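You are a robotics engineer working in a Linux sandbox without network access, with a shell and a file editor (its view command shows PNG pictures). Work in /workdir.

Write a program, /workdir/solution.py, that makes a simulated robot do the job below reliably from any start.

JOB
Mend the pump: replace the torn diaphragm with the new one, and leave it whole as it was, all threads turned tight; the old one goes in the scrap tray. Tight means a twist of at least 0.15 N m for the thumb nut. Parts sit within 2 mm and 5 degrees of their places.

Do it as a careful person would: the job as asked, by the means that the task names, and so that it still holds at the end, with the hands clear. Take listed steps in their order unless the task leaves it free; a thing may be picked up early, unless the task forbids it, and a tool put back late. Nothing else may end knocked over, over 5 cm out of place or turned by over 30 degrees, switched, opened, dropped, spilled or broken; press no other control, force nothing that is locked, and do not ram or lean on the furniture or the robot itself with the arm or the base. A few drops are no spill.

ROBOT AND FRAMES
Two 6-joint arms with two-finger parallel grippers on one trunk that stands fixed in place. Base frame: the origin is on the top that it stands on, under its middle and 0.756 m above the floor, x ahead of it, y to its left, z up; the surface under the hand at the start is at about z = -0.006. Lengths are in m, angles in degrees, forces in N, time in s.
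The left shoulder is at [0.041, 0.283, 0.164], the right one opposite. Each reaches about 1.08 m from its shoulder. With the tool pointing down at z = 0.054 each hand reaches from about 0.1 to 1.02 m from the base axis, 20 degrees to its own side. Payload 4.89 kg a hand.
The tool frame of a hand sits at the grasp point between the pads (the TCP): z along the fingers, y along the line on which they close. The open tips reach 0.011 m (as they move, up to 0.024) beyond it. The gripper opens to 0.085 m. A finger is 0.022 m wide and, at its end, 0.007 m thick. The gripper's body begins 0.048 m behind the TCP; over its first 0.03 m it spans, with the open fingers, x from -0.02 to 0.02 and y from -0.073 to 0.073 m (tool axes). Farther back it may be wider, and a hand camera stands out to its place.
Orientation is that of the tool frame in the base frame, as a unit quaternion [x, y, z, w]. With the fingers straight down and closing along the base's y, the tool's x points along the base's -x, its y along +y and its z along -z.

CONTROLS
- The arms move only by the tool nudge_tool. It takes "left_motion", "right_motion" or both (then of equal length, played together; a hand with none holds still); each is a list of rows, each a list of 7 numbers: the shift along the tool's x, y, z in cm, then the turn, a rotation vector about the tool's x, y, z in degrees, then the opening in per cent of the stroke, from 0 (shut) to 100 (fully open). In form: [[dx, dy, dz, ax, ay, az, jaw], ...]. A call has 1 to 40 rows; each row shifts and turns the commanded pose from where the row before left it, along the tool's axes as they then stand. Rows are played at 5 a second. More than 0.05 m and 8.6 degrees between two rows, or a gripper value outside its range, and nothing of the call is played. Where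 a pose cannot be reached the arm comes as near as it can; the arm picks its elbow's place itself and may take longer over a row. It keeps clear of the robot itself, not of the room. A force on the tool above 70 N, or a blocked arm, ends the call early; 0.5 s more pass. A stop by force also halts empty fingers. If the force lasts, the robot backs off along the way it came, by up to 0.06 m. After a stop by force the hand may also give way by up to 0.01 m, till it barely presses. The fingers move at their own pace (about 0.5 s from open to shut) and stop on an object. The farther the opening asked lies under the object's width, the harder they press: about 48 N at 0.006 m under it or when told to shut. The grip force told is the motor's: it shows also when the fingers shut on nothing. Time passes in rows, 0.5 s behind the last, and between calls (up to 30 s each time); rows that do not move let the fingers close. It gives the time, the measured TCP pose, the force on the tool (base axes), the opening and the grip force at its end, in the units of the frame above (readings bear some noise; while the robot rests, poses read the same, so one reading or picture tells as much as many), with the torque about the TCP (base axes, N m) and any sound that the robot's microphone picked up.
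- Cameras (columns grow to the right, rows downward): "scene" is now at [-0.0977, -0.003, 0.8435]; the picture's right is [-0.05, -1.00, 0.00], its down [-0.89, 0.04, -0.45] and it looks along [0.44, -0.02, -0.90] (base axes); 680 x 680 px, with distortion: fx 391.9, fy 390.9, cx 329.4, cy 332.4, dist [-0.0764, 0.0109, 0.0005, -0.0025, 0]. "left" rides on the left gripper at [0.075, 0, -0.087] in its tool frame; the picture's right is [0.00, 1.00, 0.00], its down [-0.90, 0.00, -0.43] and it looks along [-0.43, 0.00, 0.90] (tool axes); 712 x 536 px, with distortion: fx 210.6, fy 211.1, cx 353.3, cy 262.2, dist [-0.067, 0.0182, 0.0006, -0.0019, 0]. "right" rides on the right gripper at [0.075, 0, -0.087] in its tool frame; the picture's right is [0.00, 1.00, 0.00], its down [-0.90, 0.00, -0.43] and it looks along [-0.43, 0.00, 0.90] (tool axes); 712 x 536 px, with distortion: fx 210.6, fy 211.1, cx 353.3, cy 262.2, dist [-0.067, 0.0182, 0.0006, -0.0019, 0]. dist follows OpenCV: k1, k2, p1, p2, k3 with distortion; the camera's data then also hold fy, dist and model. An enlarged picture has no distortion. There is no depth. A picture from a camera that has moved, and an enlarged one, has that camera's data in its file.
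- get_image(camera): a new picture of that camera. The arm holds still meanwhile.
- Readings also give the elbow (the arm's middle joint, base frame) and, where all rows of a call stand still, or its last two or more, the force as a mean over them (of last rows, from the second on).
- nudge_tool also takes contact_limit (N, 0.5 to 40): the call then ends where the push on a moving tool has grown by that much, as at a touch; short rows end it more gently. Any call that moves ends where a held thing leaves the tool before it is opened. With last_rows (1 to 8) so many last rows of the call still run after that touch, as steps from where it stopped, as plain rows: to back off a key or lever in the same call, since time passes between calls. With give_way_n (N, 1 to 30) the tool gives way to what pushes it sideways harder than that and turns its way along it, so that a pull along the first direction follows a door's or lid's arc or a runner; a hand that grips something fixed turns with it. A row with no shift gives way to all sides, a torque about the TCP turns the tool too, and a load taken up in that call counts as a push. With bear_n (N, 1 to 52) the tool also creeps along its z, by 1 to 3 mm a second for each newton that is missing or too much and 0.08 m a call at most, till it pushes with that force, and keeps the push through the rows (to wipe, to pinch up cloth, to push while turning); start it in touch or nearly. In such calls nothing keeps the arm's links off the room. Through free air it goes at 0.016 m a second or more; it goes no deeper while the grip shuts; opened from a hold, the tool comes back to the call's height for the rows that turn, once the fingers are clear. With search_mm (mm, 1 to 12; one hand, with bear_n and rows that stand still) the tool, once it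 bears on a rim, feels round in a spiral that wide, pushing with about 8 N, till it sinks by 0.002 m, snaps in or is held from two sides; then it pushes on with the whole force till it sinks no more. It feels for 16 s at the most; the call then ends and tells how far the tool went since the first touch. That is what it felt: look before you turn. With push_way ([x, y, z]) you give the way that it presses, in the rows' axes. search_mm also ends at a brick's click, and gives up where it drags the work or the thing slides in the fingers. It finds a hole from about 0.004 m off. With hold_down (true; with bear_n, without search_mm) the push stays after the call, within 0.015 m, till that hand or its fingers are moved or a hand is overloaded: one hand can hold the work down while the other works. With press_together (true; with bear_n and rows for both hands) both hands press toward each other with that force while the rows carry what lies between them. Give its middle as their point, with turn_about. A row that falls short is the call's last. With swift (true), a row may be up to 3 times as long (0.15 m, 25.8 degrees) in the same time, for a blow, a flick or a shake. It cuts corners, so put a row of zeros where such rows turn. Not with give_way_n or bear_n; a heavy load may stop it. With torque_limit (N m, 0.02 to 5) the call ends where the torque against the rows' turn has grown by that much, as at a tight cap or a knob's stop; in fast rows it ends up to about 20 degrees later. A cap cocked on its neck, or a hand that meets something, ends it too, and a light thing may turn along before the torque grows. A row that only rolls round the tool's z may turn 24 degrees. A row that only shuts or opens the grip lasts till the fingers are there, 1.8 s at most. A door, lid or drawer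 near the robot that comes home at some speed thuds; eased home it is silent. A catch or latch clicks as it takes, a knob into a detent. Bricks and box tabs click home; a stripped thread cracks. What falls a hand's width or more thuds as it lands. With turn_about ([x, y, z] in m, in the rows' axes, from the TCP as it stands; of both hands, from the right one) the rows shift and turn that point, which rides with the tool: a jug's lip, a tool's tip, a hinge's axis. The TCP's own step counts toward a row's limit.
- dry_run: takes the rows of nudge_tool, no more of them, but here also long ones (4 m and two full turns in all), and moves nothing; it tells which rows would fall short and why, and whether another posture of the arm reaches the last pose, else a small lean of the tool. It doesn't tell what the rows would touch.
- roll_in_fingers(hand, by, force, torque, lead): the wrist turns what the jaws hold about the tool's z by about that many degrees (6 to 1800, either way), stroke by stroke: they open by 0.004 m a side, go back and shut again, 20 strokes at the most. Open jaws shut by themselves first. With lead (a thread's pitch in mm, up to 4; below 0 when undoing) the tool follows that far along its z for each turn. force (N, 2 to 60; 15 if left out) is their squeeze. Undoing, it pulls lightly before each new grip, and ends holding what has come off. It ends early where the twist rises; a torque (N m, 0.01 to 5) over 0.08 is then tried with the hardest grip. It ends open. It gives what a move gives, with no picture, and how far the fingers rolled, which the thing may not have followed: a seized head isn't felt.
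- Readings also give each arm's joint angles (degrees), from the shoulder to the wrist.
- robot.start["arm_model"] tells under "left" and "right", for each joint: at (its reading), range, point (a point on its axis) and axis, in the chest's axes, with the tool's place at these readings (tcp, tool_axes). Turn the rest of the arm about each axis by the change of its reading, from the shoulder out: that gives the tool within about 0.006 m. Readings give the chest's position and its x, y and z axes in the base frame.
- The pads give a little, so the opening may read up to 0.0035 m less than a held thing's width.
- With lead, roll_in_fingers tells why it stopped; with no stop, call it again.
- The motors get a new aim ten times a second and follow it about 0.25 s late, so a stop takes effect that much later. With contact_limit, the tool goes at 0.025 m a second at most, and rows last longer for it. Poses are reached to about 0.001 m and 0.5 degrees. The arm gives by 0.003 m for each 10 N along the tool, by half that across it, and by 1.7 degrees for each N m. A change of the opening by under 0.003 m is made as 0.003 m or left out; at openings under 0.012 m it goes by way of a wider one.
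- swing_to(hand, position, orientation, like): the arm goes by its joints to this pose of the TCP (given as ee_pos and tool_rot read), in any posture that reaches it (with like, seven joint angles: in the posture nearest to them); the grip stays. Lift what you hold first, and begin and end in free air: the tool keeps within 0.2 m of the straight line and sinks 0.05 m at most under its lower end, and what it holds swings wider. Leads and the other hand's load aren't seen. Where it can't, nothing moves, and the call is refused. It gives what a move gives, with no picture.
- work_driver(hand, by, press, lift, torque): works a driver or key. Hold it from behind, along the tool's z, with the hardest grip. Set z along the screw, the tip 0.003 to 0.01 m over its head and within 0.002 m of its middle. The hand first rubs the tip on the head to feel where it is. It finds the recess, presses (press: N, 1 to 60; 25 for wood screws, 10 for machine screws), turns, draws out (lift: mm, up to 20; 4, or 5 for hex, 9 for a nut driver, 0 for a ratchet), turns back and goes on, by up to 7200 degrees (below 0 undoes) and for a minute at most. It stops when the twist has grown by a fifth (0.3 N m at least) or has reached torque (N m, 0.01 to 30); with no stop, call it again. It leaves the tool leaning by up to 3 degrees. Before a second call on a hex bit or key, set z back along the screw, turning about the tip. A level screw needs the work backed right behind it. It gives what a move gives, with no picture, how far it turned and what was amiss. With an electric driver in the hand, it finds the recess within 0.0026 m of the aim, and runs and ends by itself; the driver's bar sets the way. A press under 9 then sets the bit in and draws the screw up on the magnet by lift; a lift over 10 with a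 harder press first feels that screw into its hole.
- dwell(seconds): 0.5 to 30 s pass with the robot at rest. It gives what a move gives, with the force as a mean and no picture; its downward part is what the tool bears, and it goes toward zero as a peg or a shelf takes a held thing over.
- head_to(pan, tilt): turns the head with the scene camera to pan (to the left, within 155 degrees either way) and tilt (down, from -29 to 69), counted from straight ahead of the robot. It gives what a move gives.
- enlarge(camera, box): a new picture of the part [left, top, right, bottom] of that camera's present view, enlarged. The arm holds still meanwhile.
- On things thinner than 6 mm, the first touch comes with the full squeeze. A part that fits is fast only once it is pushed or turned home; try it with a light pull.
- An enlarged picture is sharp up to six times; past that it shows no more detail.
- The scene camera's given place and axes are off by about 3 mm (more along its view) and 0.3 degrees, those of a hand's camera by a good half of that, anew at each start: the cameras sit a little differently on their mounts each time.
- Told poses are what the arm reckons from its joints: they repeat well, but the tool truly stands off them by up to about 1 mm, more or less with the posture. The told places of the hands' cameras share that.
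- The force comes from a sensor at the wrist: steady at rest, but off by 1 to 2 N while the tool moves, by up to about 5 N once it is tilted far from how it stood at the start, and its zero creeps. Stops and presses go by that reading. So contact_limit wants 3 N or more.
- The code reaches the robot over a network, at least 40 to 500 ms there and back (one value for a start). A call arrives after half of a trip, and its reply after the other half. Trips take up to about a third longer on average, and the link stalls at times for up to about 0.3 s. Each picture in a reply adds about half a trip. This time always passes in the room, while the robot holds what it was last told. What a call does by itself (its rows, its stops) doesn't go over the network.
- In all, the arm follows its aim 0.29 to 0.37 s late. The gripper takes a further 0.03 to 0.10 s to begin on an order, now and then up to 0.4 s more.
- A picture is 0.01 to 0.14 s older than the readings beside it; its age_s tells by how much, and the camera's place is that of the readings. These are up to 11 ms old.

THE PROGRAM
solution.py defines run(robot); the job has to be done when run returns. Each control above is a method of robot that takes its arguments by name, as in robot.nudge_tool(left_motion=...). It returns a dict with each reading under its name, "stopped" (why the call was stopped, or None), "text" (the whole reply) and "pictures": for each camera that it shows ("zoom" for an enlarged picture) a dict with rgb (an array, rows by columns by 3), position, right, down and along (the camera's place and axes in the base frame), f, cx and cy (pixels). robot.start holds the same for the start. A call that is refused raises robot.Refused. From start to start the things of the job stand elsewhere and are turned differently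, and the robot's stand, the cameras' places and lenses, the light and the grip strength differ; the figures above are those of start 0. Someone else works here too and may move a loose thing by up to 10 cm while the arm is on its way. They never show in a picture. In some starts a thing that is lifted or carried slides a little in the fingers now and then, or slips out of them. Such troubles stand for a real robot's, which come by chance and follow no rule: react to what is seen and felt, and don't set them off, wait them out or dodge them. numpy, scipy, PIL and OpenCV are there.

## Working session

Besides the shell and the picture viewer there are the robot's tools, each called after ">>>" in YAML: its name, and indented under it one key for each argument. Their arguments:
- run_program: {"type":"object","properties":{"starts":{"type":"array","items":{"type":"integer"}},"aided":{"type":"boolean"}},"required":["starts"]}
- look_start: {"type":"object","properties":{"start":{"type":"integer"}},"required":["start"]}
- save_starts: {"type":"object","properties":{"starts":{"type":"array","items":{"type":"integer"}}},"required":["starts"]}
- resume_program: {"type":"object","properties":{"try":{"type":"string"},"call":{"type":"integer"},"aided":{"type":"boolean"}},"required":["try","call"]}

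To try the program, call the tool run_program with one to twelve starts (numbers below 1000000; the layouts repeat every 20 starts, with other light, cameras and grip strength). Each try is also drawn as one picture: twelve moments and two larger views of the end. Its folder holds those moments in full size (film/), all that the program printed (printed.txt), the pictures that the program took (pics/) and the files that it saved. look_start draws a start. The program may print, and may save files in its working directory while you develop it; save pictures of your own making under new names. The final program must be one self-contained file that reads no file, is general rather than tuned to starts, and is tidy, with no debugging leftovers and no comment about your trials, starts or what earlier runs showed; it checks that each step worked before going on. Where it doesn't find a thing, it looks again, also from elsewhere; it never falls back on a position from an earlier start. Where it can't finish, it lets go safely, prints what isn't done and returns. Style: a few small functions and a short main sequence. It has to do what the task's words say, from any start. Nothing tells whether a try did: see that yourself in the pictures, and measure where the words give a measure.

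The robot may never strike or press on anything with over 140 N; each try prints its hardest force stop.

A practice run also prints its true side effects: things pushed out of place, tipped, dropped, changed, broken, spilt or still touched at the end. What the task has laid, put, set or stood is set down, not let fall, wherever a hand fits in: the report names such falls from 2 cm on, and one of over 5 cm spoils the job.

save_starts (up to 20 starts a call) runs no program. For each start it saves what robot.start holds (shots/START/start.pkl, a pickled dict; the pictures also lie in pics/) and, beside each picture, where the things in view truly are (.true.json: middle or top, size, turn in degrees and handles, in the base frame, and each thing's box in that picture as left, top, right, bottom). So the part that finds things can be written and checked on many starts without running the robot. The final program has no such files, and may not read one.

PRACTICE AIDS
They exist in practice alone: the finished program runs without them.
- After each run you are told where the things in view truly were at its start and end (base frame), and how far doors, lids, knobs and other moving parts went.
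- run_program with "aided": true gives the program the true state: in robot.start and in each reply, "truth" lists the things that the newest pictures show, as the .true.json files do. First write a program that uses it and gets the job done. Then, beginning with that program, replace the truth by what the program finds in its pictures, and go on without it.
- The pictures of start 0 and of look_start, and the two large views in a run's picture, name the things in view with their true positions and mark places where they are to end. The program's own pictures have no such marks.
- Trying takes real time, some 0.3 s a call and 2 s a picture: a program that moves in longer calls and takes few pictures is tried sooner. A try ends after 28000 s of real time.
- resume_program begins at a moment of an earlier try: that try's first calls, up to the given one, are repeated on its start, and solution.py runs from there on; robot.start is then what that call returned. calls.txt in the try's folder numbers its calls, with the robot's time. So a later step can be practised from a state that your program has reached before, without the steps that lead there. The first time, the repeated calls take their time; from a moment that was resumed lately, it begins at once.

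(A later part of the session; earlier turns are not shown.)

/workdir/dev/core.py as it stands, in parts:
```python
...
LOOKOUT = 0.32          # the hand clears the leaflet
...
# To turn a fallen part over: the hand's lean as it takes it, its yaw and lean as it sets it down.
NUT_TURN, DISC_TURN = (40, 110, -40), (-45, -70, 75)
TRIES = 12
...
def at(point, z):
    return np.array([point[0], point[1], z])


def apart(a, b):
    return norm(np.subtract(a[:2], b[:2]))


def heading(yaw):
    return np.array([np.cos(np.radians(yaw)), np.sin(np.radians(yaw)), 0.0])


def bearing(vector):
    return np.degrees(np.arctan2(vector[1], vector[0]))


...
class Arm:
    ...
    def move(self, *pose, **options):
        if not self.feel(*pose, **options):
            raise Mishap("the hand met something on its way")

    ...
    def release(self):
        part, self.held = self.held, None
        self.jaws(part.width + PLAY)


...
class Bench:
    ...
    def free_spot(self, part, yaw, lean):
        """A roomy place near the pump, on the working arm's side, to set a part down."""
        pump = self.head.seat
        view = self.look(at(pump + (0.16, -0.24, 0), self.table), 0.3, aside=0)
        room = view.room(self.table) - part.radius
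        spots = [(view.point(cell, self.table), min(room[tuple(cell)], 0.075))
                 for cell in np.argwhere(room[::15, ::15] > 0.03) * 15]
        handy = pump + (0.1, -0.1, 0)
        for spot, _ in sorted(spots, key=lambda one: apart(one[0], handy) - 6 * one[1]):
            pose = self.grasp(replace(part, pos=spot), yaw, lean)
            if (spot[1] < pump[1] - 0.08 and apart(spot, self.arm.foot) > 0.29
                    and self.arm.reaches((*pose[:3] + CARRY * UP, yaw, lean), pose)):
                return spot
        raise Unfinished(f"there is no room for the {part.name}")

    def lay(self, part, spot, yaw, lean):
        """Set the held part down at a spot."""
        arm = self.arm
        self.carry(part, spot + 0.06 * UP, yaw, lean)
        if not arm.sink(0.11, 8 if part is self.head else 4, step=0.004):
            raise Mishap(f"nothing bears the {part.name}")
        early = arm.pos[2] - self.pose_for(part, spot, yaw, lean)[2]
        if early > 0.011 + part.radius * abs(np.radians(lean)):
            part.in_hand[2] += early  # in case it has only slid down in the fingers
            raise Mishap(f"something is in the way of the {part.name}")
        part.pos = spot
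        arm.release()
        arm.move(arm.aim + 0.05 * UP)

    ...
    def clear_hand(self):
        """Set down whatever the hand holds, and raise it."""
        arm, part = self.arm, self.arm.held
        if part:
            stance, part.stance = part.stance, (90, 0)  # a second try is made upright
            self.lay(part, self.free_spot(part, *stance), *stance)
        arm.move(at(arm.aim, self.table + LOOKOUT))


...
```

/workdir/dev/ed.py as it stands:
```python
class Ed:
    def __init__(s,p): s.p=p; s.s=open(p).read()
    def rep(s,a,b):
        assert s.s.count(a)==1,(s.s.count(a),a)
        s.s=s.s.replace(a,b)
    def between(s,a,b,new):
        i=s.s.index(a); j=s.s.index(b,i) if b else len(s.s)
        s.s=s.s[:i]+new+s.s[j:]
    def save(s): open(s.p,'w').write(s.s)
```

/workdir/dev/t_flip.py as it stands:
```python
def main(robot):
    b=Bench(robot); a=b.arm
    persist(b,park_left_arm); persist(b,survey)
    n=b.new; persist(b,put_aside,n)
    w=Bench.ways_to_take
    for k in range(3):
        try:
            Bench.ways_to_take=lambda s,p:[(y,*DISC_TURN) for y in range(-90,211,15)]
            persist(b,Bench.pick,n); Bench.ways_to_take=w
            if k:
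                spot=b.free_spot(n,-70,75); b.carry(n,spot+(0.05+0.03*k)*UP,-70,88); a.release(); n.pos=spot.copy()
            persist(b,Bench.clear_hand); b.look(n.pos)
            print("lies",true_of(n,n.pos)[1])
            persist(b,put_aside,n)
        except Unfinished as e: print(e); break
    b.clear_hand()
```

View /workdir/runs/027_start148/film.png

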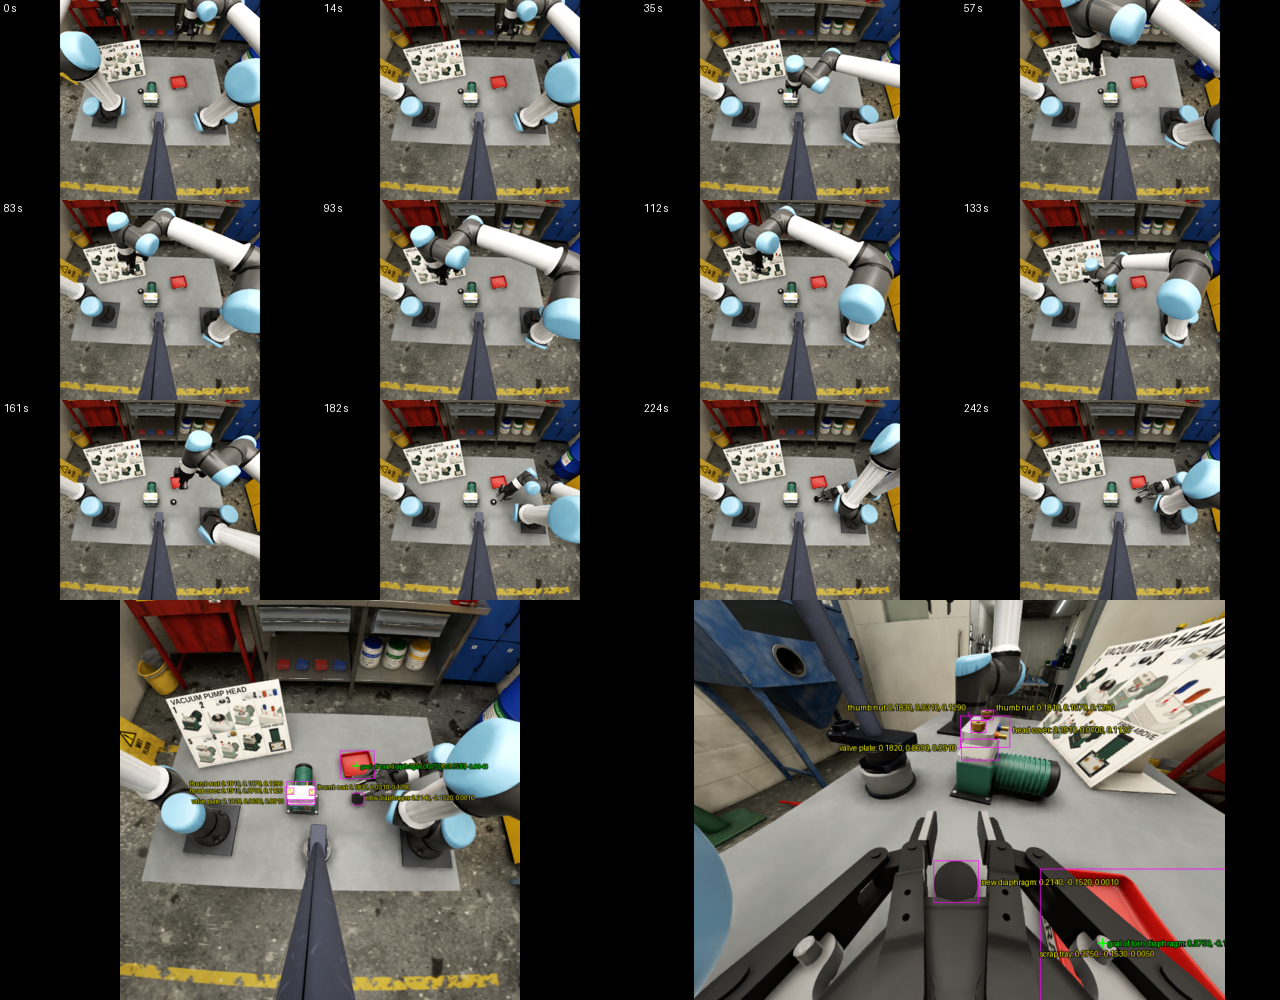

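```bash
cd /workdir && grep -n "stopped\|force" runs/027_start147/log.txt | cut -c1-330; sed -n 125,200p runs/027_start147/log.txt | grep -v "enlarge\|dry_run" | cut -c1-200
```

```text
7:12 28.2 survey>touch>sink [240.1  55.1 159.7] [90.1 -0.1 -0.1] F [ 0.1 -0.1  1. ] Tz 0.01 gap 0.0  stopped in row 11 CONTACT 
96:94 162.4 put_aside>lay>sink [222.9 -87.4  22.8] [87.   0.2  0.2] F [-0.2  0.   1. ] Tz 0.03 gap 18.0 in [-1.5  0.8 30.8] 0 stopped in row 18 CONTACT 
110:107 190.7 pick [209.7 -75.2  32.1] [-44.8 -45.   -0.3] F [-2.   0.7  1.3] Tz 0.05 gap 33.6  stopped in row 8 CONTACT 
134:127 254.8 clear_hand>lay>sink [ 234.9 -117.    22.2] [-68.9  73.6   0.7] F [-1.3  0.7 -0.8] Tz -0.04 gap 17.6 in [-19.8  -0.1  32.5] 119 stopped in row 8 CONTACT 
171:158 327.4 clear_hand>lay>sink [ 234.9 -117.8   22.2] [-69.2  73.1   0.8] F [ 0.   0.9 -0.7] Tz 0.12 gap 51.2 in [-19.6  -0.3  32.5] 62 stopped in row 8 CONTACT 
172:159 327.9 clear_hand>lay>release>jaws [ 234.9 -117.8   20.4] [-70.2  74.    0. ] F [-0.1  0.5  0.3] Tz 0.09 gap 60.4  stopped in row 1 (right hand): the force on the tool passed its limit at 95 N (the readings are from after the stop); the commanded pose is now the measured one {'stops so far': '1, the hardest at 95 N'}
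199:183 381.2 put_aside>lay>sink [568.3 -71.4  23.3] [86.9 -0.3 -0.2] F [0.4 0.  1.3] Tz 0.03 gap 17.6 in [-1.2  0.5 31.3] 0 stopped in row 18 CONTACT {'stops so far': '1, the hardest at 95 N'}
EST pick new diaphragm [ 205.8 -106.    -7.3] err [ 14.8 -25.  -27.3] (0, -142.0) [ 0. 51. 51. 85.]
120 230.8 clear_hand>free_spot>look>travel [187.  -73.3 313.5] [-60.  -45.1  -0. ] F [ 0.   0.3 -0.7] Tz -0.02 gap 17.6 in [16.3 -0.9 29.7] 0  
121 236.5 clear_hand>free_spot>look>travel [ 403.4 -146.6  313.1] [89.8  0.2 -0. ] F [-0.3  0.1 -0.1] Tz 0.02 gap 17.6 in [ 8.3  0.4 50.1] 45  
EST free_spot new diaphragm [222.9 -86.6  -7.3] err None None [ 0. 51. 51. 85.]
124 242.6 clear_hand>lay>carry>travel [ 234.3 -117.   313.3] [-69.9  75.2   0.1] F [ 0.   0.7 -0.1] Tz 0.1 gap 17.6 in [-20.1  -0.9  30.9] 120  
125 250.2 clear_hand>lay>carry>travel [ 235.  -117.4  140.4] [-69.4  75.2   0.4] F [-0.5  1.1  0.2] Tz 0.07 gap 17.6 in [-19.1  -0.4  31. ] 120  
126 252.5 clear_hand>lay>carry [ 234.9 -117.2   45.5] [-69.5  75.1   0.4] F [-0.5  0.8  0.4] Tz 0.06 gap 17.6 in [-19.2  -0.5  30.8] 120  
127 254.8 clear_hand>lay>sink [ 234.9 -117.    22.2] [-68.9  73.6   0.7] F [-1.3  0.7 -0.8] Tz -0.04 gap 17.6 in [-19.8  -0.1  32.5] 119 stopped in row 8 CONTACT 
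128 256.1 clear_hand>lay>release>jaws [ 234.9 -117.1   21.3] [-71.6  74.5  -1.8] F [-0.1  0.7  0.6] Tz 0.09 gap 33.6   
129 257.2 clear_hand>lay [ 235.1 -117.7   71.5] [-71.1  74.2  -1.7] F [-0.2  0.8  0.3] Tz 0.08 gap 33.6   
130 259.3 clear_hand [ 237.9 -121.1  312. ] [-70.9  74.2  -1.5] F [-0.1  0.9  0.3] Tz 0.09 gap 33.6   
131 260.3 clear_hand [ 238.1 -120.8  312.3] [-71.1  74.5  -1.8] F [-0.2  0.7  0. ] Tz 0.06 gap 33.6   
132 266.6 look>travel [227.6 -14.8 314. ] [89.5 -0.6  0.7] F [ 0.5 -0.6  0.5] Tz 0.0 gap 33.6   
PRINT lies 180
134 267.6 clear_hand [227.6 -14.7 314. ] [90.  -0.6  0.2] F [ 0.  -0.2  0.3] Tz -0.01 gap 33.6   
135 270.0 put_aside>free_spot>look>travel [ 405.  -150.1  310.1] [89.8 -0.6  0.4] F [-0.1  0.2  0.5] Tz 0.02 gap 33.6   
EST free_spot new diaphragm [567.9 -56.6  -7.3] err None None [ 0. 51. 51. 85.]
138 272.5 put_aside>pick>find>locate>look>travel [224.6 -13.  313.6] [89.8 -0.5  0.3] F [0.6 0.  0.4] Tz 0.02 gap 33.6   
140 274.2 put_aside>pick>find>locate>look>travel [223.5 -87.2 312.5] [89.8 -0.5  0.3] F [0.1 0.5 0.5] Tz 0.01 gap 33.6   
EST find new diaphragm [ 232.4 -112.3   -7.3] err [ 0.4 -0.3  0.7] (180, 173.0) [135.   53.3  52.9  98.9]
145 279.6 put_aside>pick>approach>travel [ 189.7 -100.7  312.8] [-14.9 -45.3   0. ] F [-1.6  1.   0.6] Tz -0.05 gap 68.8   
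146 291.0 put_aside>pick>approach>travel [ 189.4 -102.4   59.6] [-14.9 -45.3   0. ] F [-1.7  1.   1. ] Tz -0.03 gap 68.8   
147 292.1 put_aside>pick [ 196.1 -103.3   52.1] [-14.9 -44.8  -0.1] F [-1.5  0.9  0.8] Tz -0.03 gap 68.8   
148 294.8 put_aside>pick [ 223.2 -109.9   23.7] [-14.8 -44.8  -0.2] F [-1.7  0.9  0.3] Tz -0.02 gap 68.8   
149 296.8 put_aside>pick>grip>jaws [ 222.9 -109.9   24. ] [-14.8 -44.8  -0.2] F [-1.5  0.7  0.6] Tz -0.02 gap 51.2   
150 299.1 put_aside>pick [ 196.  -103.6   52.2] [-14.8 -44.8  -0.2] F [-1.6  0.5 -0.2] Tz 0.01 gap 51.2 in [15.4  0.1 28.7] 180  
EST pick new diaphragm [ 232.4 -112.3   -7.3] err [ 27.4  -6.3 -28.3] (180, 173.0) [135.   53.3  52.9  98.9]
PRINT Trying again: the new diaphragm had to be taken aslant.
151 304.3 clear_hand>free_spot>look>travel [ 195.8 -103.1  313.5] [-14.8 -44.8  -0.2] F [-1.8  0.8 -0.3] Tz -0.03 gap 51.2 in [15.4 -0.3 29.1] 180  
152 309.0 clear_hand>free_spot>look>travel [ 403.2 -147.   313.2] [89.8 -0.1  0.1] F [-0.7  0.1  0.5] Tz 0.03 gap 51.2 in [ 9.1  0.1 50.2] 135  
EST free_spot new diaphragm [222.9 -86.6  -7.3] err None None [135.   53.3  52.9  98.9]
155 315.3 clear_hand>lay>carry>travel [ 233.9 -116.5  313.1] [-70.   74.9  -0.3] F [-0.2  0.8  0.4] Tz 0.09 gap 51.2 in [-19.6  -0.2  31.3] 60  
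156 322.9 clear_hand>lay>carry>travel [ 234.4 -117.2  140.6] [-70.   74.9   0.2] F [-0.5  1.1  0.6] Tz 0.09 gap 51.2 in [-20.1  -1.   31.3] 60  
157 325.2 clear_hand>lay>carry [ 233.1 -117.    45. ] [-70.   74.9   0.2] F [-0.5  1.1  0.7] Tz 0.09 gap 51.2 in [-19.7  -0.8  30.9] 60  
158 327.4 clear_hand>lay>sink [ 234.9 -117.8   22.2] [-69.2  73.1   0.8] F [ 0.   0.9 -0.7] Tz 0.12 gap 51.2 in [-19.6  -0.3  32.5] 62 stopped in row 8 CONTACT 
159 327.9 clear_hand>lay>release>jaws [ 234.9 -117.8   20.4] [-70.2  74.    0. ] F [-0.1  0.5  0.3] Tz 0.09 gap 60.4  stopped in row 1 (right hand): the force on the tool passed its limit at 95 N (the
160 329.1 clear_hand>lay [ 235.3 -118.    70.8] [-71.   74.1  -1.1] F [-0.3  1.1  0.2] Tz 0.08 gap 68.4   {'stops so far': '1, the hardest at 95 N'}
161 331.3 clear_hand [ 239.2 -122.5  311.1] [-71.1  74.1  -1.5] F [-0.5  1.  -0.1] Tz 0.04 gap 68.4   {'stops so far': '1, the hardest at 95 N'}
162 337.6 put_aside>free_spot>look>travel [ 407.2 -152.6  308.9] [89.3 -1.   0.8] F [-0.3  0.3  0.2] Tz 0.02 gap 68.0   {'stops so far': '1, the hardest at 95 N'}
EST free_spot new diaphragm [567.9 -71.6  -7.3] err None None [135.   53.3  52.9  98.9]
165 340.4 put_aside>pick>find>locate>look>travel [225.8 -14.3 313.3] [89.8 -0.5  0.3] F [ 0.3 -0.4  0.3] Tz 0.03 gap 68.0   {'stops so far': '1, the hardest at 95 N'}
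167 342.0 put_aside>pick>find>locate>look>travel [224.1 -88.4 312.3] [89.8 -0.5  0.3] F [ 0.1 -0.1  0.7] Tz 0.03 gap 68.0   {'stops so far': '1, the hardest at 95 N'}
169 344.8 put_aside>pick>find>locate>look>travel [236.5 -42.5 313. ] [89.9 -0.3  0.3] F [-0.1 -0.1  0.7] Tz 0.01 gap 68.0   {'stops so far': '1, the hardest at 95 N'}
171 346.5 put_aside>pick>find>locate>look>travel [ 235.9 -117.4  312.4] [89.8 -0.1  0.1] F [0.2 0.5 0.3] Tz 0.02 gap 68.0   {'stops so far': '1, the hardest at 95 N'}
EST find new diaphragm [ 235.5 -117.3   -7.3] err [ 0.5 -1.3  0.7] (0, -79.0) [ 0. 50. 50. 85.]
174 348.6 put_aside>pick>approach>travel [ 236.  -117.3  312.4] [89.8  0.1  0.1] F [0.1 0.4 0.3] Tz 0.02 gap 34.0   {'stops so far': '1, the hardest at 95 N'}
175 359.3 put_aside>pick>approach>travel [ 235.9 -117.6   73. ] [89.8  0.1  0.1] F [-0.1  0.   0.6] Tz 0.04 gap 34.0   {'stops so far': '1, the hardest at 95 N'}
177 361.1 put_aside>pick [ 235.3 -117.4   63.4] [89.8  0.1  0.1] F [ 0.5 -0.1  1. ] Tz 0.03 gap 34.0   {'stops so far': '1, the hardest at 95 N'}
178 363.8 put_aside>pick [ 235.5 -117.2   22.9] [89.8  0.1  0.1] F [0.4 0.1 0.8] Tz 0.02 gap 34.0   {'stops so far': '1, the hardest at 95 N'}
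179 365.1 put_aside>pick>grip>jaws [ 235.5 -117.2   23.1] [89.8  0.   0. ] F [ 0.8 -0.3  1.3] Tz 0.02 gap 17.6   {'stops so far': '1, the hardest at 95 N'}
EST pick new diaphragm [ 235.2 -117.1   -7.3] err [ 0.2 -1.1  0.7] (0, -79.0) [ 0. 53. 53. 85.]
180 368.4 put_aside>lay>carry>travel [ 235.1 -117.6  177.4] [89.8  0.1  0.1] F [ 0.   0.  -0.3] Tz 0.0 gap 17.6 in [-0.6  1.1 30.4] 0  {'stops so far': '1, the hardest at 95 N'}
181 374.9 put_aside>lay>carry>travel [568.  -72.  177.6] [87.  -0.4 -0.2] F [-0.6 -0.1  0.1] Tz 0.02 gap 17.6 in [-1.8  0.2 30.6] 0  {'stops so far': '1, the hardest at 95 N'}
182 377.2 put_aside>lay>carry [567.6 -71.9  81.9] [86.9 -0.3 -0.2] F [0.2 0.  0.7] Tz 0.04 gap 17.6 in [-1.7  0.8 30.9] 0  {'stops so far': '1, the hardest at 95 N'}
183 381.2 put_aside>lay>sink [568.3 -71.4  23.3] [86.9 -0.3 -0.2] F [0.4 0.  1.3] Tz 0.03 gap 17.6 in [-1.2  0.5 31.3] 0 stopped in row 18 CONTACT {'stops so far': '1, the hardest at 95 N'}
184 382.6 put_aside>lay>release>jaws [568.3 -71.4  23.3] [86.9 -0.3 -0.2] F [0.2 0.  1. ] Tz 0.03 gap 34.4   {'stops so far': '1, the hardest at 95 N'}
```

```bash
cd /workdir && cat > /tmp/e.py <<'EOF'
import sys; sys.path.insert(0,'dev')
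from ed import Ed
e=Ed('dev/core.py')
e.rep('(-45, -70, 75)','(-45, -70, 67)')
e.rep('''        handy = pump + (0.1, -0.1, 0)
''','''        handy, elbow_room = pump + (0.1, -0.1, 0), 0.29 + 0.002 * abs(lean)
''')
e.rep('apart(spot, self.arm.foot) > 0.29','apart(spot, self.arm.foot) > elbow_room')
e.save()
e=Ed('dev/t_flip.py')
e.rep('range(3)','(0,0)')
e.save()
EOF
python3 /tmp/e.py; cat dev/core.py dev/wrap.py dev/t_flip.py > solution.py
```

```text
(no output)
```

>>> run_program:
  starts: [147,148,150,151]
  aided: true

```text
start 147: the program ran to its end; ended at 543 s after 252 calls; force stops 0; side effects: none; picture: runs/028_start147/film.png
truly, at the start (base frame, m): new diaphragm middle [0.482, 0.122, 0.001], turned -139.0 degrees; valve plate middle [0.242, 0.093, 0.091], turned -93.0 degrees; head cover middle [0.252, 0.093, 0.112], turned -93.0 degrees; thumb nut middle [0.245, 0.131, 0.129], turned -93.0 degrees; thumb nut middle [0.24, 0.055, 0.129], turned -93.0 degrees; scrap top [0.393, -0.128, -0.004], turned -110.0 degrees; leaflet middle [0.573, 0.398, 0.125], turned -89.0 degrees; scrap tray middle [0.393, -0.128, 0.005], turned -110.0 degrees
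truly, at the end (base frame, m): new diaphragm middle [0.223, -0.087, 0.001], turned -64.0 degrees; valve plate middle [0.242, 0.093, 0.091], turned -93.0 degrees; head cover middle [0.252, 0.093, 0.112], turned -93.0 degrees; thumb nut middle [0.245, 0.131, 0.129], turned -93.0 degrees; thumb nut middle [0.24, 0.055, 0.129], turned -93.0 degrees; scrap top [0.393, -0.128, -0.004], turned -110.0 degrees; scrap tray middle [0.393, -0.128, 0.005], turned -110.0 degrees
lies 180
Trying again: the new diaphragm had to be taken aslant.
lies 180
Trying again: the new diaphragm had to be taken aslant.

start 148: the program ran to its end; ended at 561 s after 228 calls; force stops 0; side effects: none; picture: runs/028_start148/film.png
truly, at the start (base frame, m): new diaphragm middle [0.272, 0.167, 0.001], turned 108.0 degrees; valve plate middle [0.182, 0.069, 0.091], turned -88.0 degrees; head cover middle [0.191, 0.07, 0.112], turned -88.0 degrees; thumb nut middle [0.181, 0.107, 0.129], turned -88.0 degrees; thumb nut middle [0.183, 0.031, 0.129], turned -88.0 degrees; scrap top [0.375, -0.153, -0.004], turned -77.0 degrees; leaflet middle [0.47, 0.365, 0.125], turned -75.0 degrees; scrap tray middle [0.375, -0.153, 0.005], turned -77.0 degrees
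truly, at the end (base frame, m): new diaphragm middle [0.192, -0.109, 0.001], turned 13.0 degrees; valve plate middle [0.182, 0.069, 0.091], turned -88.0 degrees; head cover middle [0.191, 0.07, 0.112], turned -88.0 degrees; thumb nut middle [0.181, 0.107, 0.129], turned -88.0 degrees; thumb nut middle [0.183, 0.031, 0.129], turned -88.0 degrees; scrap top [0.375, -0.153, -0.004], turned -77.0 degrees; scrap tray middle [0.375, -0.153, 0.005], turned -77.0 degrees
lies 180
Trying again: the new diaphragm had to be taken aslant.
lies 180
Trying again: the new diaphragm had to be taken aslant.

start 150: the program ran to its end; ended at 505 s after 224 calls; force stops 0; side effects: none; picture: runs/028_start150/film.png
truly, at the start (base frame, m): new diaphragm middle [0.077, 0.079, 0.002], turned -45.0 degrees; valve plate middle [0.199, 0.052, 0.092], turned -84.0 degrees; head cover middle [0.209, 0.053, 0.113], turned -84.0 degrees; thumb nut middle [0.195, 0.089, 0.129], turned -84.0 degrees; thumb nut middle [0.203, 0.014, 0.129], turned -84.0 degrees; scrap top [0.36, -0.084, -0.003], turned -82.0 degrees; leaflet middle [0.408, 0.406, 0.126], turned -100.0 degrees; scrap tray middle [0.36, -0.084, 0.005], turned -82.0 degrees
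truly, at the end (base frame, m): new diaphragm middle [0.194, -0.129, 0.002], turned 18.0 degrees; valve plate middle [0.199, 0.052, 0.092], turned -84.0 degrees; head cover middle [0.209, 0.053, 0.113], turned -84.0 degrees; thumb nut middle [0.195, 0.089, 0.129], turned -84.0 degrees; thumb nut middle [0.203, 0.014, 0.129], turned -84.0 degrees; scrap top [0.36, -0.084, -0.003], turned -82.0 degrees; scrap tray middle [0.36, -0.084, 0.005], turned -82.0 degrees
lies 180
Trying again: the new diaphragm had to be taken aslant.
lies 180
Trying again: the new diaphragm had to be taken aslant.

start 151: the program ran to its end; ended at 557 s after 228 calls; force stops 0; side effects: none; picture: runs/028_start151/film.png
truly, at the start (base frame, m): new diaphragm middle [0.122, 0.092, 0.004], turned 0.0 degrees; valve plate middle [0.226, 0.074, 0.094], turned -87.0 degrees; head cover middle [0.235, 0.074, 0.115], turned -87.0 degrees; thumb nut middle [0.224, 0.112, 0.132], turned -87.0 degrees; thumb nut middle [0.228, 0.036, 0.132], turned -87.0 degrees; scrap top [0.234, -0.172, -0.001], turned -66.0 degrees; leaflet middle [0.434, 0.411, 0.128], turned -89.0 degrees
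truly, at the end (base frame, m): new diaphragm middle [0.372, -0.06, 0.004], turned 68.0 degrees; valve plate middle [0.226, 0.074, 0.094], turned -87.0 degrees; head cover middle [0.235, 0.074, 0.115], turned -87.0 degrees; thumb nut middle [0.224, 0.112, 0.132], turned -87.0 degrees; thumb nut middle [0.228, 0.036, 0.132], turned -87.0 degrees; scrap top [0.234, -0.172, -0.001], turned -66.0 degrees; scrap tray middle [0.234, -0.172, 0.008], turned -66.0 degrees
lies 180
Trying again: the new diaphragm had to be taken aslant.
lies 180
Trying again: the new diaphragm had to be taken aslant.
```

```bash
cd /workdir && cat > /tmp/e.py <<'EOF'
import sys; sys.path.insert(0,'dev')
from ed import Ed
e=Ed('dev/core.py')
e.rep('''        arm.move(at(arm.aim, self.table + LOOKOUT))
''','''        above = at(arm.aim, self.table + LOOKOUT)
        try:
            arm.move(above)
        except OutOfReach:  # the arm's own shoulder is in the way
            arm.move(above + 0.15 * heading(bearing(above - arm.foot)), contact_limit=8)
''')
e.save()
EOF
python3 /tmp/e.py; cat dev/t_turn.py; cat dev/core.py dev/wrap.py dev/t_turn.py > solution.py; grep -h "clear_hand>lay>sink\|clear_hand>lay>release" runs/028_*/log.txt | cut -c1-170 | head -12
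```

```text
def main(robot):
    b=Bench(robot)
    persist(b,park_left_arm); persist(b,survey)
    n=b.nuts[0]
    persist(b,put_aside,n); n.upturned=True
    try: persist(b,take,n)
    except Unfinished as e: print(e)
117 222.7 clear_hand>lay>sink [ 593.9 -116.3   14.3] [-70.   67.2   0.1] F [-0.1  0.8  0.3] Tz 0.09 gap 17.6 in [-18.3  -0.4  34.7] 116 stopped in row 12 CONTACT 
118 224.0 clear_hand>lay>release>jaws [ 593.9 -116.4   14.4] [-70.1  67.1   0.1] F [0.1 0.5 0.8] Tz 0.1 gap 33.6   
146 293.1 clear_hand>lay>sink [ 579.3 -102.8   20.6] [-69.7  67.    0.5] F [0.  1.2 2.3] Tz 0.09 gap 52.0 in [-21.5  -0.4  37.9] 67 stopped in row 10 CONTACT 
147 294.4 clear_hand>lay>release>jaws [ 579.3 -102.9   20.6] [-69.7  67.    0.5] F [-0.3  0.9  0.7] Tz 0.08 gap 68.4   
194 410.3 clear_hand>lay>sink [ 594.1 -118.5   15. ] [-70.5  67.1  -0.4] F [-0.4  1.   0. ] Tz 0.08 gap 17.6 in [-18.4  -0.1  36.1] 115 stopped in row 12 CONTACT 
195 411.6 clear_hand>lay>release>jaws [ 594.1 -118.6   15.1] [-70.5  67.1  -0.4] F [-0.3  0.7  0.2] Tz 0.08 gap 33.6   
223 483.2 clear_hand>lay>sink [ 577.6 -102.9   19.8] [-69.9  67.3   0.1] F [-0.6  1.2  2.6] Tz 0.05 gap 51.6 in [-20.3  -0.9  36.4] 67 stopped in row 11 CONTACT 
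224 484.5 clear_hand>lay>release>jaws [ 577.6 -102.9   19.8] [-69.9  67.3   0.1] F [-0.4  1.   0.9] Tz 0.07 gap 68.4   
96 218.7 clear_hand>lay>sink [547.7 -81.5  16.8] [-70.   67.1  -0. ] F [-1.5  1.5 -1.7] Tz -0.16 gap 17.6 in [-21.4  -0.1  36.2] 113 stopped in row 11 CONTACT 
97 220.2 clear_hand>lay>release>jaws [547.7 -81.5  16.7] [-70.1  67.1  -0.2] F [-1.6  1.6 -1.5] Tz -0.12 gap 34.4   
125 298.0 clear_hand>lay>sink [ 546.5 -112.2   20. ] [-70.   66.9  -0.2] F [-1.1  1.8 -1.4] Tz -0.1 gap 51.5 in [-23.4   0.1  36.9] 68 stopped in row 10 CONTACT 
126 299.5 clear_hand>lay>release>jaws [ 546.4 -112.2   19.9] [-70.   66.9  -0.2] F [-1.3  2.  -2.2] Tz -0.07 gap 68.5   
```

>>> run_program:
  starts: [148,152,153]
  aided: true

```text
start 148: the program ran to its end; ended at 825 s after 266 calls; force stops 0; side effects: none; picture: runs/029_start148/film.png
truly, at the start (base frame, m): new diaphragm middle [0.272, 0.167, 0.001], turned 108.0 degrees; valve plate middle [0.182, 0.069, 0.091], turned -88.0 degrees; head cover middle [0.191, 0.07, 0.112], turned -88.0 degrees; thumb nut middle [0.181, 0.107, 0.129], turned -88.0 degrees; thumb nut middle [0.183, 0.031, 0.129], turned -88.0 degrees; scrap top [0.375, -0.153, -0.004], turned -77.0 degrees; leaflet middle [0.47, 0.365, 0.125], turned -75.0 degrees; scrap tray middle [0.375, -0.153, 0.005], turned -77.0 degrees
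truly, at the end (base frame, m): new diaphragm middle [0.272, 0.167, 0.001], turned 108.0 degrees; valve plate middle [0.182, 0.069, 0.091], turned -88.0 degrees; head cover middle [0.191, 0.07, 0.112], turned -88.0 degrees; thumb nut middle [0.181, 0.107, 0.129], turned -88.0 degrees; thumb nut middle [0.226, -0.095, -0.001], turned 122.0 degrees; scrap top [0.375, -0.153, -0.004], turned -77.0 degrees; scrap tray middle [0.375, -0.153, 0.005], turned -77.0 degrees
Trying again: the thumb nut had to be taken aslant.
Trying again: the thumb nut has slipped out of the fingers.
Trying again: the thumb nut is not the right way up.
Trying again: the thumb nut had to be taken aslant.
Trying again: the thumb nut had to be taken aslant.
Trying again: the thumb nut is not the right way up.
Trying again: the thumb nut had to be taken aslant.
Trying again: the thumb nut had to be taken aslant.
Trying again: the thumb nut is not the right way up.
Trying again: the thumb nut had to be taken aslant.
Trying again: the thumb nut had to be taken aslant.
Trying again: the thumb nut is not the right way up.
12 tries failed

start 152: the program ran to its end; ended at 475 s after 154 calls; force stops 0; side effects: dp nut1 is still touched; picture: runs/029_start152/film.png
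truly, at the start (base frame, m): new diaphragm middle [0.132, 0.143, 0.008], turned 120.0 degrees; valve plate middle [0.189, 0.002, 0.098], turned -92.0 degrees; head cover middle [0.198, 0.001, 0.119], turned -92.0 degrees; thumb nut middle [0.19, 0.04, 0.136], turned -92.0 degrees; thumb nut middle [0.187, -0.036, 0.136], turned -92.0 degrees; scrap top [0.165, -0.215, 0.003], turned -92.0 degrees; leaflet middle [0.436, 0.144, 0.132], turned -82.0 degrees
truly, at the end (base frame, m): new diaphragm middle [0.132, 0.143, 0.008], turned 120.0 degrees; valve plate middle [0.189, 0.002, 0.098], turned -92.0 degrees; head cover middle [0.198, 0.001, 0.119], turned -92.0 degrees; thumb nut middle [0.19, 0.04, 0.136], turned -92.0 degrees; thumb nut middle [0.376, -0.277, 0.006], turned 57.0 degrees; scrap top [0.165, -0.215, 0.003], turned -92.0 degrees; scrap tray middle [0.165, -0.215, 0.012], turned -92.0 degrees; leaflet middle [0.436, 0.144, 0.132], turned -82.0 degrees
Trying again: the thumb nut has slipped out of the fingers.
Trying again: the thumb nut is not the right way up.
Trying again: the thumb nut had to be taken aslant.
Trying again: the thumb nut had to be taken aslant.
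Trying again: the thumb nut has slipped out of the fingers.

start 153: the program ran to its end; ended at 469 s after 139 calls; force stops 0; side effects: dp nut1 is still touched; picture: runs/029_start153/film.png
truly, at the start (base frame, m): new diaphragm middle [0.293, 0.207, 0.006], turned -70.0 degrees; valve plate middle [0.269, -0.027, 0.096], turned -95.0 degrees; head cover middle [0.279, -0.028, 0.117], turned -95.0 degrees; thumb nut middle [0.272, 0.011, 0.134], turned -95.0 degrees; thumb nut middle [0.266, -0.065, 0.134], turned -95.0 degrees; scrap top [0.396, -0.213, 0.001], turned -111.0 degrees; leaflet middle [0.585, 0.165, 0.13], turned -107.0 degrees; scrap tray middle [0.396, -0.213, 0.01], turned -111.0 degrees
truly, at the end (base frame, m): new diaphragm middle [0.293, 0.207, 0.006], turned -70.0 degrees; valve plate middle [0.269, -0.027, 0.096], turned -95.0 degrees; head cover middle [0.279, -0.028, 0.117], turned -95.0 degrees; thumb nut middle [0.272, 0.011, 0.134], turned -95.0 degrees; thumb nut middle [0.568, -0.173, 0.004], turned 53.0 degrees; scrap top [0.396, -0.213, 0.001], turned -111.0 degrees; scrap tray middle [0.396, -0.213, 0.01], turned -111.0 degrees; leaflet middle [0.585, 0.165, 0.13], turned -107.0 degrees
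Trying again: the thumb nut had to be taken aslant.
Trying again: the thumb nut had to be taken aslant.
```

```bash
cd /workdir && grep "EST find thumb\|PRINT\|EST free" runs/029_start148/log.txt | cut -c1-170; echo;  grep "EST find thumb\|PRINT" runs/029_start152/log.txt | cut -c1-170; ls runs/029_start148/pics | tail -12; cat dev/pics.py | head -30
```

```text
EST free_spot thumb nut [206.5 -95.9  -8.2] err None None None
EST find thumb nut [182.7  31.  121.8] err [-0.3  0.  -0.2] (0, -88.0) [36.9 21.9 21.6 97.9]
EST find thumb nut [206.2 -95.9  -8.2] err [-0.8 -0.9 -0.2] (0, -86.0) [180.   23.8  22.7  98.2]
PRINT Trying again: the thumb nut had to be taken aslant.
PRINT Trying again: the thumb nut has slipped out of the fingers.
EST find thumb nut [221.8 -50.   -8.2] err [-0.2 -0.  -0.2] (180, 141.0) [90.  22.7 22.7 98.4]
PRINT Trying again: the thumb nut is not the right way up.
EST find thumb nut [222.  -50.3  -8.2] err [-0.  -0.3 -0.2] (180, 141.0) [180.   23.2  22.1  98.5]
PRINT Trying again: the thumb nut had to be taken aslant.
EST free_spot thumb nut [221.5 -80.9  -8.2] err None None [180.   23.2  22.1  98.5]
EST find thumb nut [227.5 -84.9  -8.2] err [-1.5  0.1  0.8] (90, 19.0) [18.4 22.8 15.1 97.3]
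PRINT Trying again: the thumb nut had to be taken aslant.
EST free_spot thumb nut [221.5 -80.9  -8.2] err None None [18.4 22.8 15.1 97.3]
EST find thumb nut [225.9 -92.5  -8.2] err [-0.1 -0.5 -0.2] (180, -168.0) [90.  22.7 22.7 98.6]
PRINT Trying again: the thumb nut is not the right way up.
EST find thumb nut [225.8 -92.5  -8.2] err [-0.2 -0.5 -0.2] (180, -168.0) [45.  22.8 22.8 98.4]
PRINT Trying again: the thumb nut had to be taken aslant.
EST free_spot thumb nut [221.5 -80.9  -8.2] err None None [45.  22.8 22.8 98.4]
EST find thumb nut [223.6 -88.1  -8.2] err [-1.4 -0.1  3.8] (90, -160.0) [21.  22.7 15.2 96.5]
PRINT Trying again: the thumb nut had to be taken aslant.
EST free_spot thumb nut [221.5 -80.9  -8.2] err None None [21.  22.7 15.2 96.5]
EST find thumb nut [225.4 -95.5  -8.2] err None None [90.  22.7 22.7 98.7]
PRINT Trying again: the thumb nut is not the right way up.
EST find thumb nut [225.4 -95.2  -8.2] err None None [180.   23.2  22.1  98.8]
PRINT Trying again: the thumb nut had to be taken aslant.
EST free_spot thumb nut [221.5 -80.9  -8.2] err None None [180.   23.2  22.1  98.8]
EST find thumb nut [221.2 -88.6  -8.2] err [-0.8  0.4 -0.2] (90, 21.0) [21.8 22.8 15.2 97.1]
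PRINT Trying again: the thumb nut had to be taken aslant.
EST free_spot thumb nut [221.5 -80.9  -8.2] err None None [21.8 22.8 15.2 97.1]
EST find thumb nut [225.  -96.1  -8.2] err [-1.  -1.1 -0.2] (180, 122.0) [180.   23.2  22.7  98.4]
PRINT Trying again: the thumb nut is not the right way up.
PRINT 12 tries failed

EST find thumb nut [187.4 -36.2 128.7] err [ 0.4 -0.2 -0.3] (0, -92.0) [45.  22.  22.  98.3]
EST find thumb nut [ 319.9 -147.3   -1.3] err [-0.1 -0.3 -0.3] (0, -90.0) [180.   23.8  22.7  97.9]
PRINT Trying again: the thumb nut has slipped out of the fingers.
EST find thumb nut [ 361.6 -160.2   -1.3] err [-0.4 -0.2 -0.3] (180, -48.0) [180.   23.2  22.7  98.3]
PRINT Trying again: the thumb nut is not the right way up.
EST find thumb nut [ 361.7 -160.1   -1.3] err [-0.3 -0.1 -0.3] (180, -48.0) [180.   23.2  22.7  98.7]
PRINT Trying again: the thumb nut had to be taken aslant.
EST find thumb nut [ 332.3 -171.5   -1.3] err [-0.7  0.5  0.7] (90, 21.0) [21.8 22.5 15.4 96.9]
PRINT Trying again: the thumb nut had to be taken aslant.
PRINT Trying again: the thumb nut has slipped out of the fingers.
EST find thumb nut [ 377.2 -277.7   -1.3] err [ 0.2 -0.7 -0.3] (0, 56.0) [90.  23.2 23.2 98.3]
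275_zoom.json
275_zoom.png
286_zoom.json
286_zoom.png
296_zoom.json
296_zoom.png
298_zoom.json
298_zoom.png
303_zoom.json
303_zoom.png
304_right.json
304_right.png
import sys,json,glob,re,os
sys.path.insert(0,'/workdir/dev')
import numpy as np, cv2
from PIL import Image
import core
def load(f):
    j=json.load(open(f[:-4]+'.json')); j={k:(np.array(v) if isinstance(v,list) else v) for k,v in j.items()}
    j['rgb']=np.array(Image.open(f).convert('RGB')); return j
def zooms(run): return sorted(glob.glob(run+'/pics/*_zoom.png'))
def proj(p,X):
    d=np.asarray(X)-p['position']; z=d@p['along']
    return np.stack([p['f']*(d@p['right'])/z+p['cx'],p['f']*(d@p['down'])/z+p['cy']],-1)
def shots(run,key):
    L=open(run+'/log.txt').read()
    lines=[l for l in L.split('\n') if ' enlarge ' in l]
    return [f for l,f in zip(lines,zooms(run)) if re.search(key,l)]
def table_of(run):
    m=re.search(r'EST calib.*\[([^\]]*)\]\n',open(run+'/log.txt').read()); return float(m.group(1).split()[2])/1000-0.1375
```

```bash
cd /workdir && grep "EST find thumb\|grip>jaws\|lay>sink\|release>jaws\| pick \[" runs/029_start148/log.txt | cut -c1-150 | sed -n 12,45p; echo; grep "EST find thumb\|grip>jaws\|lay>sink" runs/029_start153/log.txt | cut -c1-150; for r in runs/01[6-9]* runs/02[0-2]*; do if grep -q "n.upturned=True" $r/solution.py; then echo $r $(grep "EST find thumb" $r/log.txt | sed 's/.*] (\([0-9]*\),.*/\1/' | cut -c1-4 | tr '\n' ' '); fi; done
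```

```text
113 407.4 pick [191.8 -67.4  49.9] [-150.2   40.4   -0.2] F [-1.7  1.   0. ] Tz -0.12 gap 38.1   
114 410.5 pick [214.3 -53.9  19.3] [-150.1   40.2   -0.1] F [-1.7  1.4  0.4] Tz -0.16 gap 38.1   
115 412.6 pick>grip>jaws [214.3 -53.8  19.5] [-150.3   39.9   -0.4] F [-1.2  1.5  0.8] Tz -0.11 gap 22.1   
116 415.1 pick [191.9 -67.8  49.7] [-150.3   39.8   -0.4] F [-1.3  1.3 -0.4] Tz -0.13 gap 22.1 in [-10.5   0.   27.3] 179  
124 442.5 clear_hand>lay>sink [ 229.6 -103.4   17.6] [109.5 -40.1  -0. ] F [-0.5  1.  -1.4] Tz -0.02 gap 22.1 in [ 2.8  0.1 33.7] 96 stopped in row 14
125 444.1 clear_hand>lay>release>jaws [ 229.5 -103.4   17.5] [109.5 -40.1  -0. ] F [-0.4  0.8 -1.6] Tz -0.02 gap 38.4   
EST find thumb nut [227.5 -84.9  -8.2] err [-1.5  0.1  0.8] (90, 19.0) [18.4 22.8 15.1 97.3]
135 472.0 pick [ 238.8 -116.5   50. ] [-71.6  40.    0.1] F [-0.2  1.2 -1.6] Tz 0.02 gap 38.4   
136 475.0 pick [230.2 -93.1  20.3] [-71.6  40.1   0. ] F [ 0.   1.2 -1.2] Tz 0.04 gap 38.4   
137 477.1 pick>grip>jaws [230.4 -93.2  20.3] [-71.6  40.    0.1] F [ 0.3  1.3 -1.5] Tz 0.03 gap 21.6   
138 479.6 pick [ 238.9 -117.6   50.7] [-71.6  40.    0.1] F [-0.5  1.3 -2.2] Tz -0.03 gap 21.6 in [-12.9  -0.4  28. ] 90  
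146 508.0 clear_hand>lay>sink [ 230.8 -104.9   17.5] [110.  -40.1  -0. ] F [-0.1  1.  -0.9] Tz 0.0 gap 21.6 in [ 0.3  0.4 25.2] 170 stopped in row 14 
147 509.5 clear_hand>lay>release>jaws [ 230.7 -105.    17.5] [110.  -40.1  -0. ] F [-0.6  1.1 -1.5] Tz -0.02 gap 37.6   
EST find thumb nut [225.9 -92.5  -8.2] err [-0.1 -0.5 -0.2] (180, -168.0) [90.  22.7 22.7 98.6]
EST find thumb nut [225.8 -92.5  -8.2] err [-0.2 -0.5 -0.2] (180, -168.0) [45.  22.8 22.8 98.4]
167 555.1 pick [196.6 -75.3  49.7] [150.1  40.    0.1] F [-1.9  0.   1.4] Tz 0.09 gap 37.6   
168 558.2 pick [218.2 -88.6  19.3] [150.1  40.    0.1] F [-1.8  0.1  1.1] Tz 0.08 gap 37.6   
169 559.6 pick>grip>jaws [218.2 -88.6  19.4] [150.1  40.    0.1] F [-1.5  0.1  1.7] Tz 0.08 gap 22.1   
170 562.1 pick [195.7 -75.4  50.1] [150.1  40.    0.1] F [-1.1 -0.4  0.7] Tz 0.07 gap 22.1 in [-10.8   0.3  26.3] 180  
178 588.8 clear_hand>lay>sink [ 229.7 -103.8   17.6] [110.1 -40.   -0. ] F [-0.5  0.9 -1.2] Tz -0.05 gap 22.1 in [ 4.1 -0.7 33.9] 100 stopped in row 1
179 590.2 clear_hand>lay>release>jaws [ 229.7 -103.8   17.6] [110.1 -40.   -0. ] F [-0.6  1.2 -2. ] Tz -0.03 gap 37.6   
EST find thumb nut [223.6 -88.1  -8.2] err [-1.4 -0.1  3.8] (90, -160.0) [21.  22.7 15.2 96.5]
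189 618.3 pick [ 235.6 -120.8   49.6] [-68.7  39.8   0.2] F [-0.1  1.  -1.6] Tz 0.03 gap 37.6   
190 621.4 pick [226.7 -96.7  19.5] [-68.7  39.8   0.2] F [-0.1  1.  -1.5] Tz 0.02 gap 37.6   
191 623.5 pick>grip>jaws [226.7 -96.8  19.5] [-68.7  39.8   0.2] F [-0.4  1.6 -2. ] Tz -0.01 gap 21.6   
192 626.0 pick [ 235.9 -120.6   50.5] [-69.1  40.1  -0.2] F [-0.5  1.  -1.6] Tz -0.02 gap 21.6 in [-14.    0.5  30.7] 90  
200 654.6 clear_hand>lay>sink [ 229.7 -104.8   17.5] [109.9 -40.   -0. ] F [-0.4  1.1 -0.9] Tz -0.03 gap 21.6 in [ 3.3 -0.2 26.6] 166 stopped in row 1
201 656.0 clear_hand>lay>release>jaws [ 229.6 -104.8   17.5] [109.9 -40.   -0. ] F [-0.6  1.5 -1.4] Tz -0.03 gap 38.4   
EST find thumb nut [225.4 -95.5  -8.2] err None None [90.  22.7 22.7 98.7]
EST find thumb nut [225.4 -95.2  -8.2] err None None [180.   23.2  22.1  98.8]
221 701.4 pick [194.9 -78.3  49.6] [150.   39.7   0.1] F [-1.2  0.4  1.6] Tz 0.05 gap 38.4   
222 704.5 pick [217.3 -91.   19.2] [150.   39.9   0.2] F [-1.9  0.2  1.5] Tz 0.08 gap 38.4   
223 706.5 pick>grip>jaws [217.2 -91.   19.3] [150.   39.9   0.2] F [-2.1  0.2  2.1] Tz 0.1 gap 21.6   
224 709.1 pick [195.2 -77.8  49.6] [149.9  39.9   0.1] F [-1.6  0.1  1.6] Tz 0.06 gap 21.6 in [-10.9  -0.3  26.9] 179  

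EST find thumb nut [266.3 -64.9 126.9] err [ 0.3  0.1 -0.1] (0, -95.0) [90.  22.1 22.1 98.4]
72 123.7 put_aside>pick>grip>jaws [266.2 -64.5 153.5] [85.5  0.1  0.1] F [0.5 0.9 0.9] Tz -0.06 gap 22.1   
79 318.8 put_aside>lay>sink [ 249.5 -177.2   23. ] [85.9  0.   0.2] F [-0.8 -0.5 -0.1] Tz 0.02 gap 22.1 in [-0.2  0.4 26. ] 0 stopped in row 18 CONTAC
EST find thumb nut [ 250.  -176.4   -3.1] err [-0.   0.6 -0.1] (0, -93.0) [45.  22.4 22.4 98.1]
93 347.7 pick>grip>jaws [ 242.5 -171.7   24.3] [149.9  39.9   0.1] F [-0.7 -0.5  0.9] Tz 0.11 gap 22.1   
102 377.4 clear_hand>lay>sink [ 572.3 -184.9   22.8] [110.  -40.3   0.1] F [ 1.1 -0.4  2.3] Tz 0.06 gap 22.1 in [ 4.2 -0.3 34.2] 80 stopped in row 15 
EST find thumb nut [ 565.4 -169.8   -3.1] err [ 0.4 -0.8  3.9] (90, -161.0) [16.7 22.7 15.3 96.5]
115 410.0 pick>grip>jaws [ 567.3 -178.3   24.7] [-73.7  40.   -0.1] F [ 1.1 -1.3  2.3] Tz 0.06 gap 22.1   
124 440.7 clear_hand>lay>sink [ 573.6 -185.8   22.8] [109.9 -39.9  -0. ] F [ 0.9 -0.8  2.7] Tz 0.02 gap 22.1 in [ 2.8 -0.4 26.1] 10 stopped in row 14 
EST find thumb nut [ 568.9 -172.7   -3.1] err [-0.1  0.3 -0.1] (0, 53.0) [180.   23.2  22.7  98.5]
138 468.4 pick>grip>jaws [ 568.  -173.2   22.6] [89.7  0.1  0.4] F [-0.4  0.   0.6] Tz 0.03 gap 21.6   
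runs/016_start130 0 0 0 0
runs/016_start131 0 0 90 180
runs/016_start132 0 0
runs/017_start130 0 0 90 90 90 90 90 90 90 90 90
runs/017_start131 0 0 90
runs/017_start132 0 0 90 EST 180 180 90 0
runs/017_start133 0 0 0 90
runs/018_start130 0 0 0
runs/018_start131 0 0 90 180 180 90 90 0
runs/018_start132 0 0 0 0 0
runs/018_start133 0 0 0 0 0 0 0 0 0 0 0
runs/019_start132 0 0 90 180 180 90 0
runs/019_start133 0 0 90 0 0 0
runs/019_start134 0 0 90 EST EST 90 0
```

```bash
cd /workdir && cat > /tmp/e.py <<'EOF'
import sys; sys.path.insert(0,'dev')
from ed import Ed
e=Ed('dev/core.py')
e.rep('''        part.pos = spot
        arm.release()
''','''        part.pos, part.stance = spot, (yaw, lean)
        arm.release()
''')
e.save()
EOF
python3 /tmp/e.py; cat dev/core.py dev/wrap.py dev/t_turn.py > solution.py
```

```text
(no output)
```

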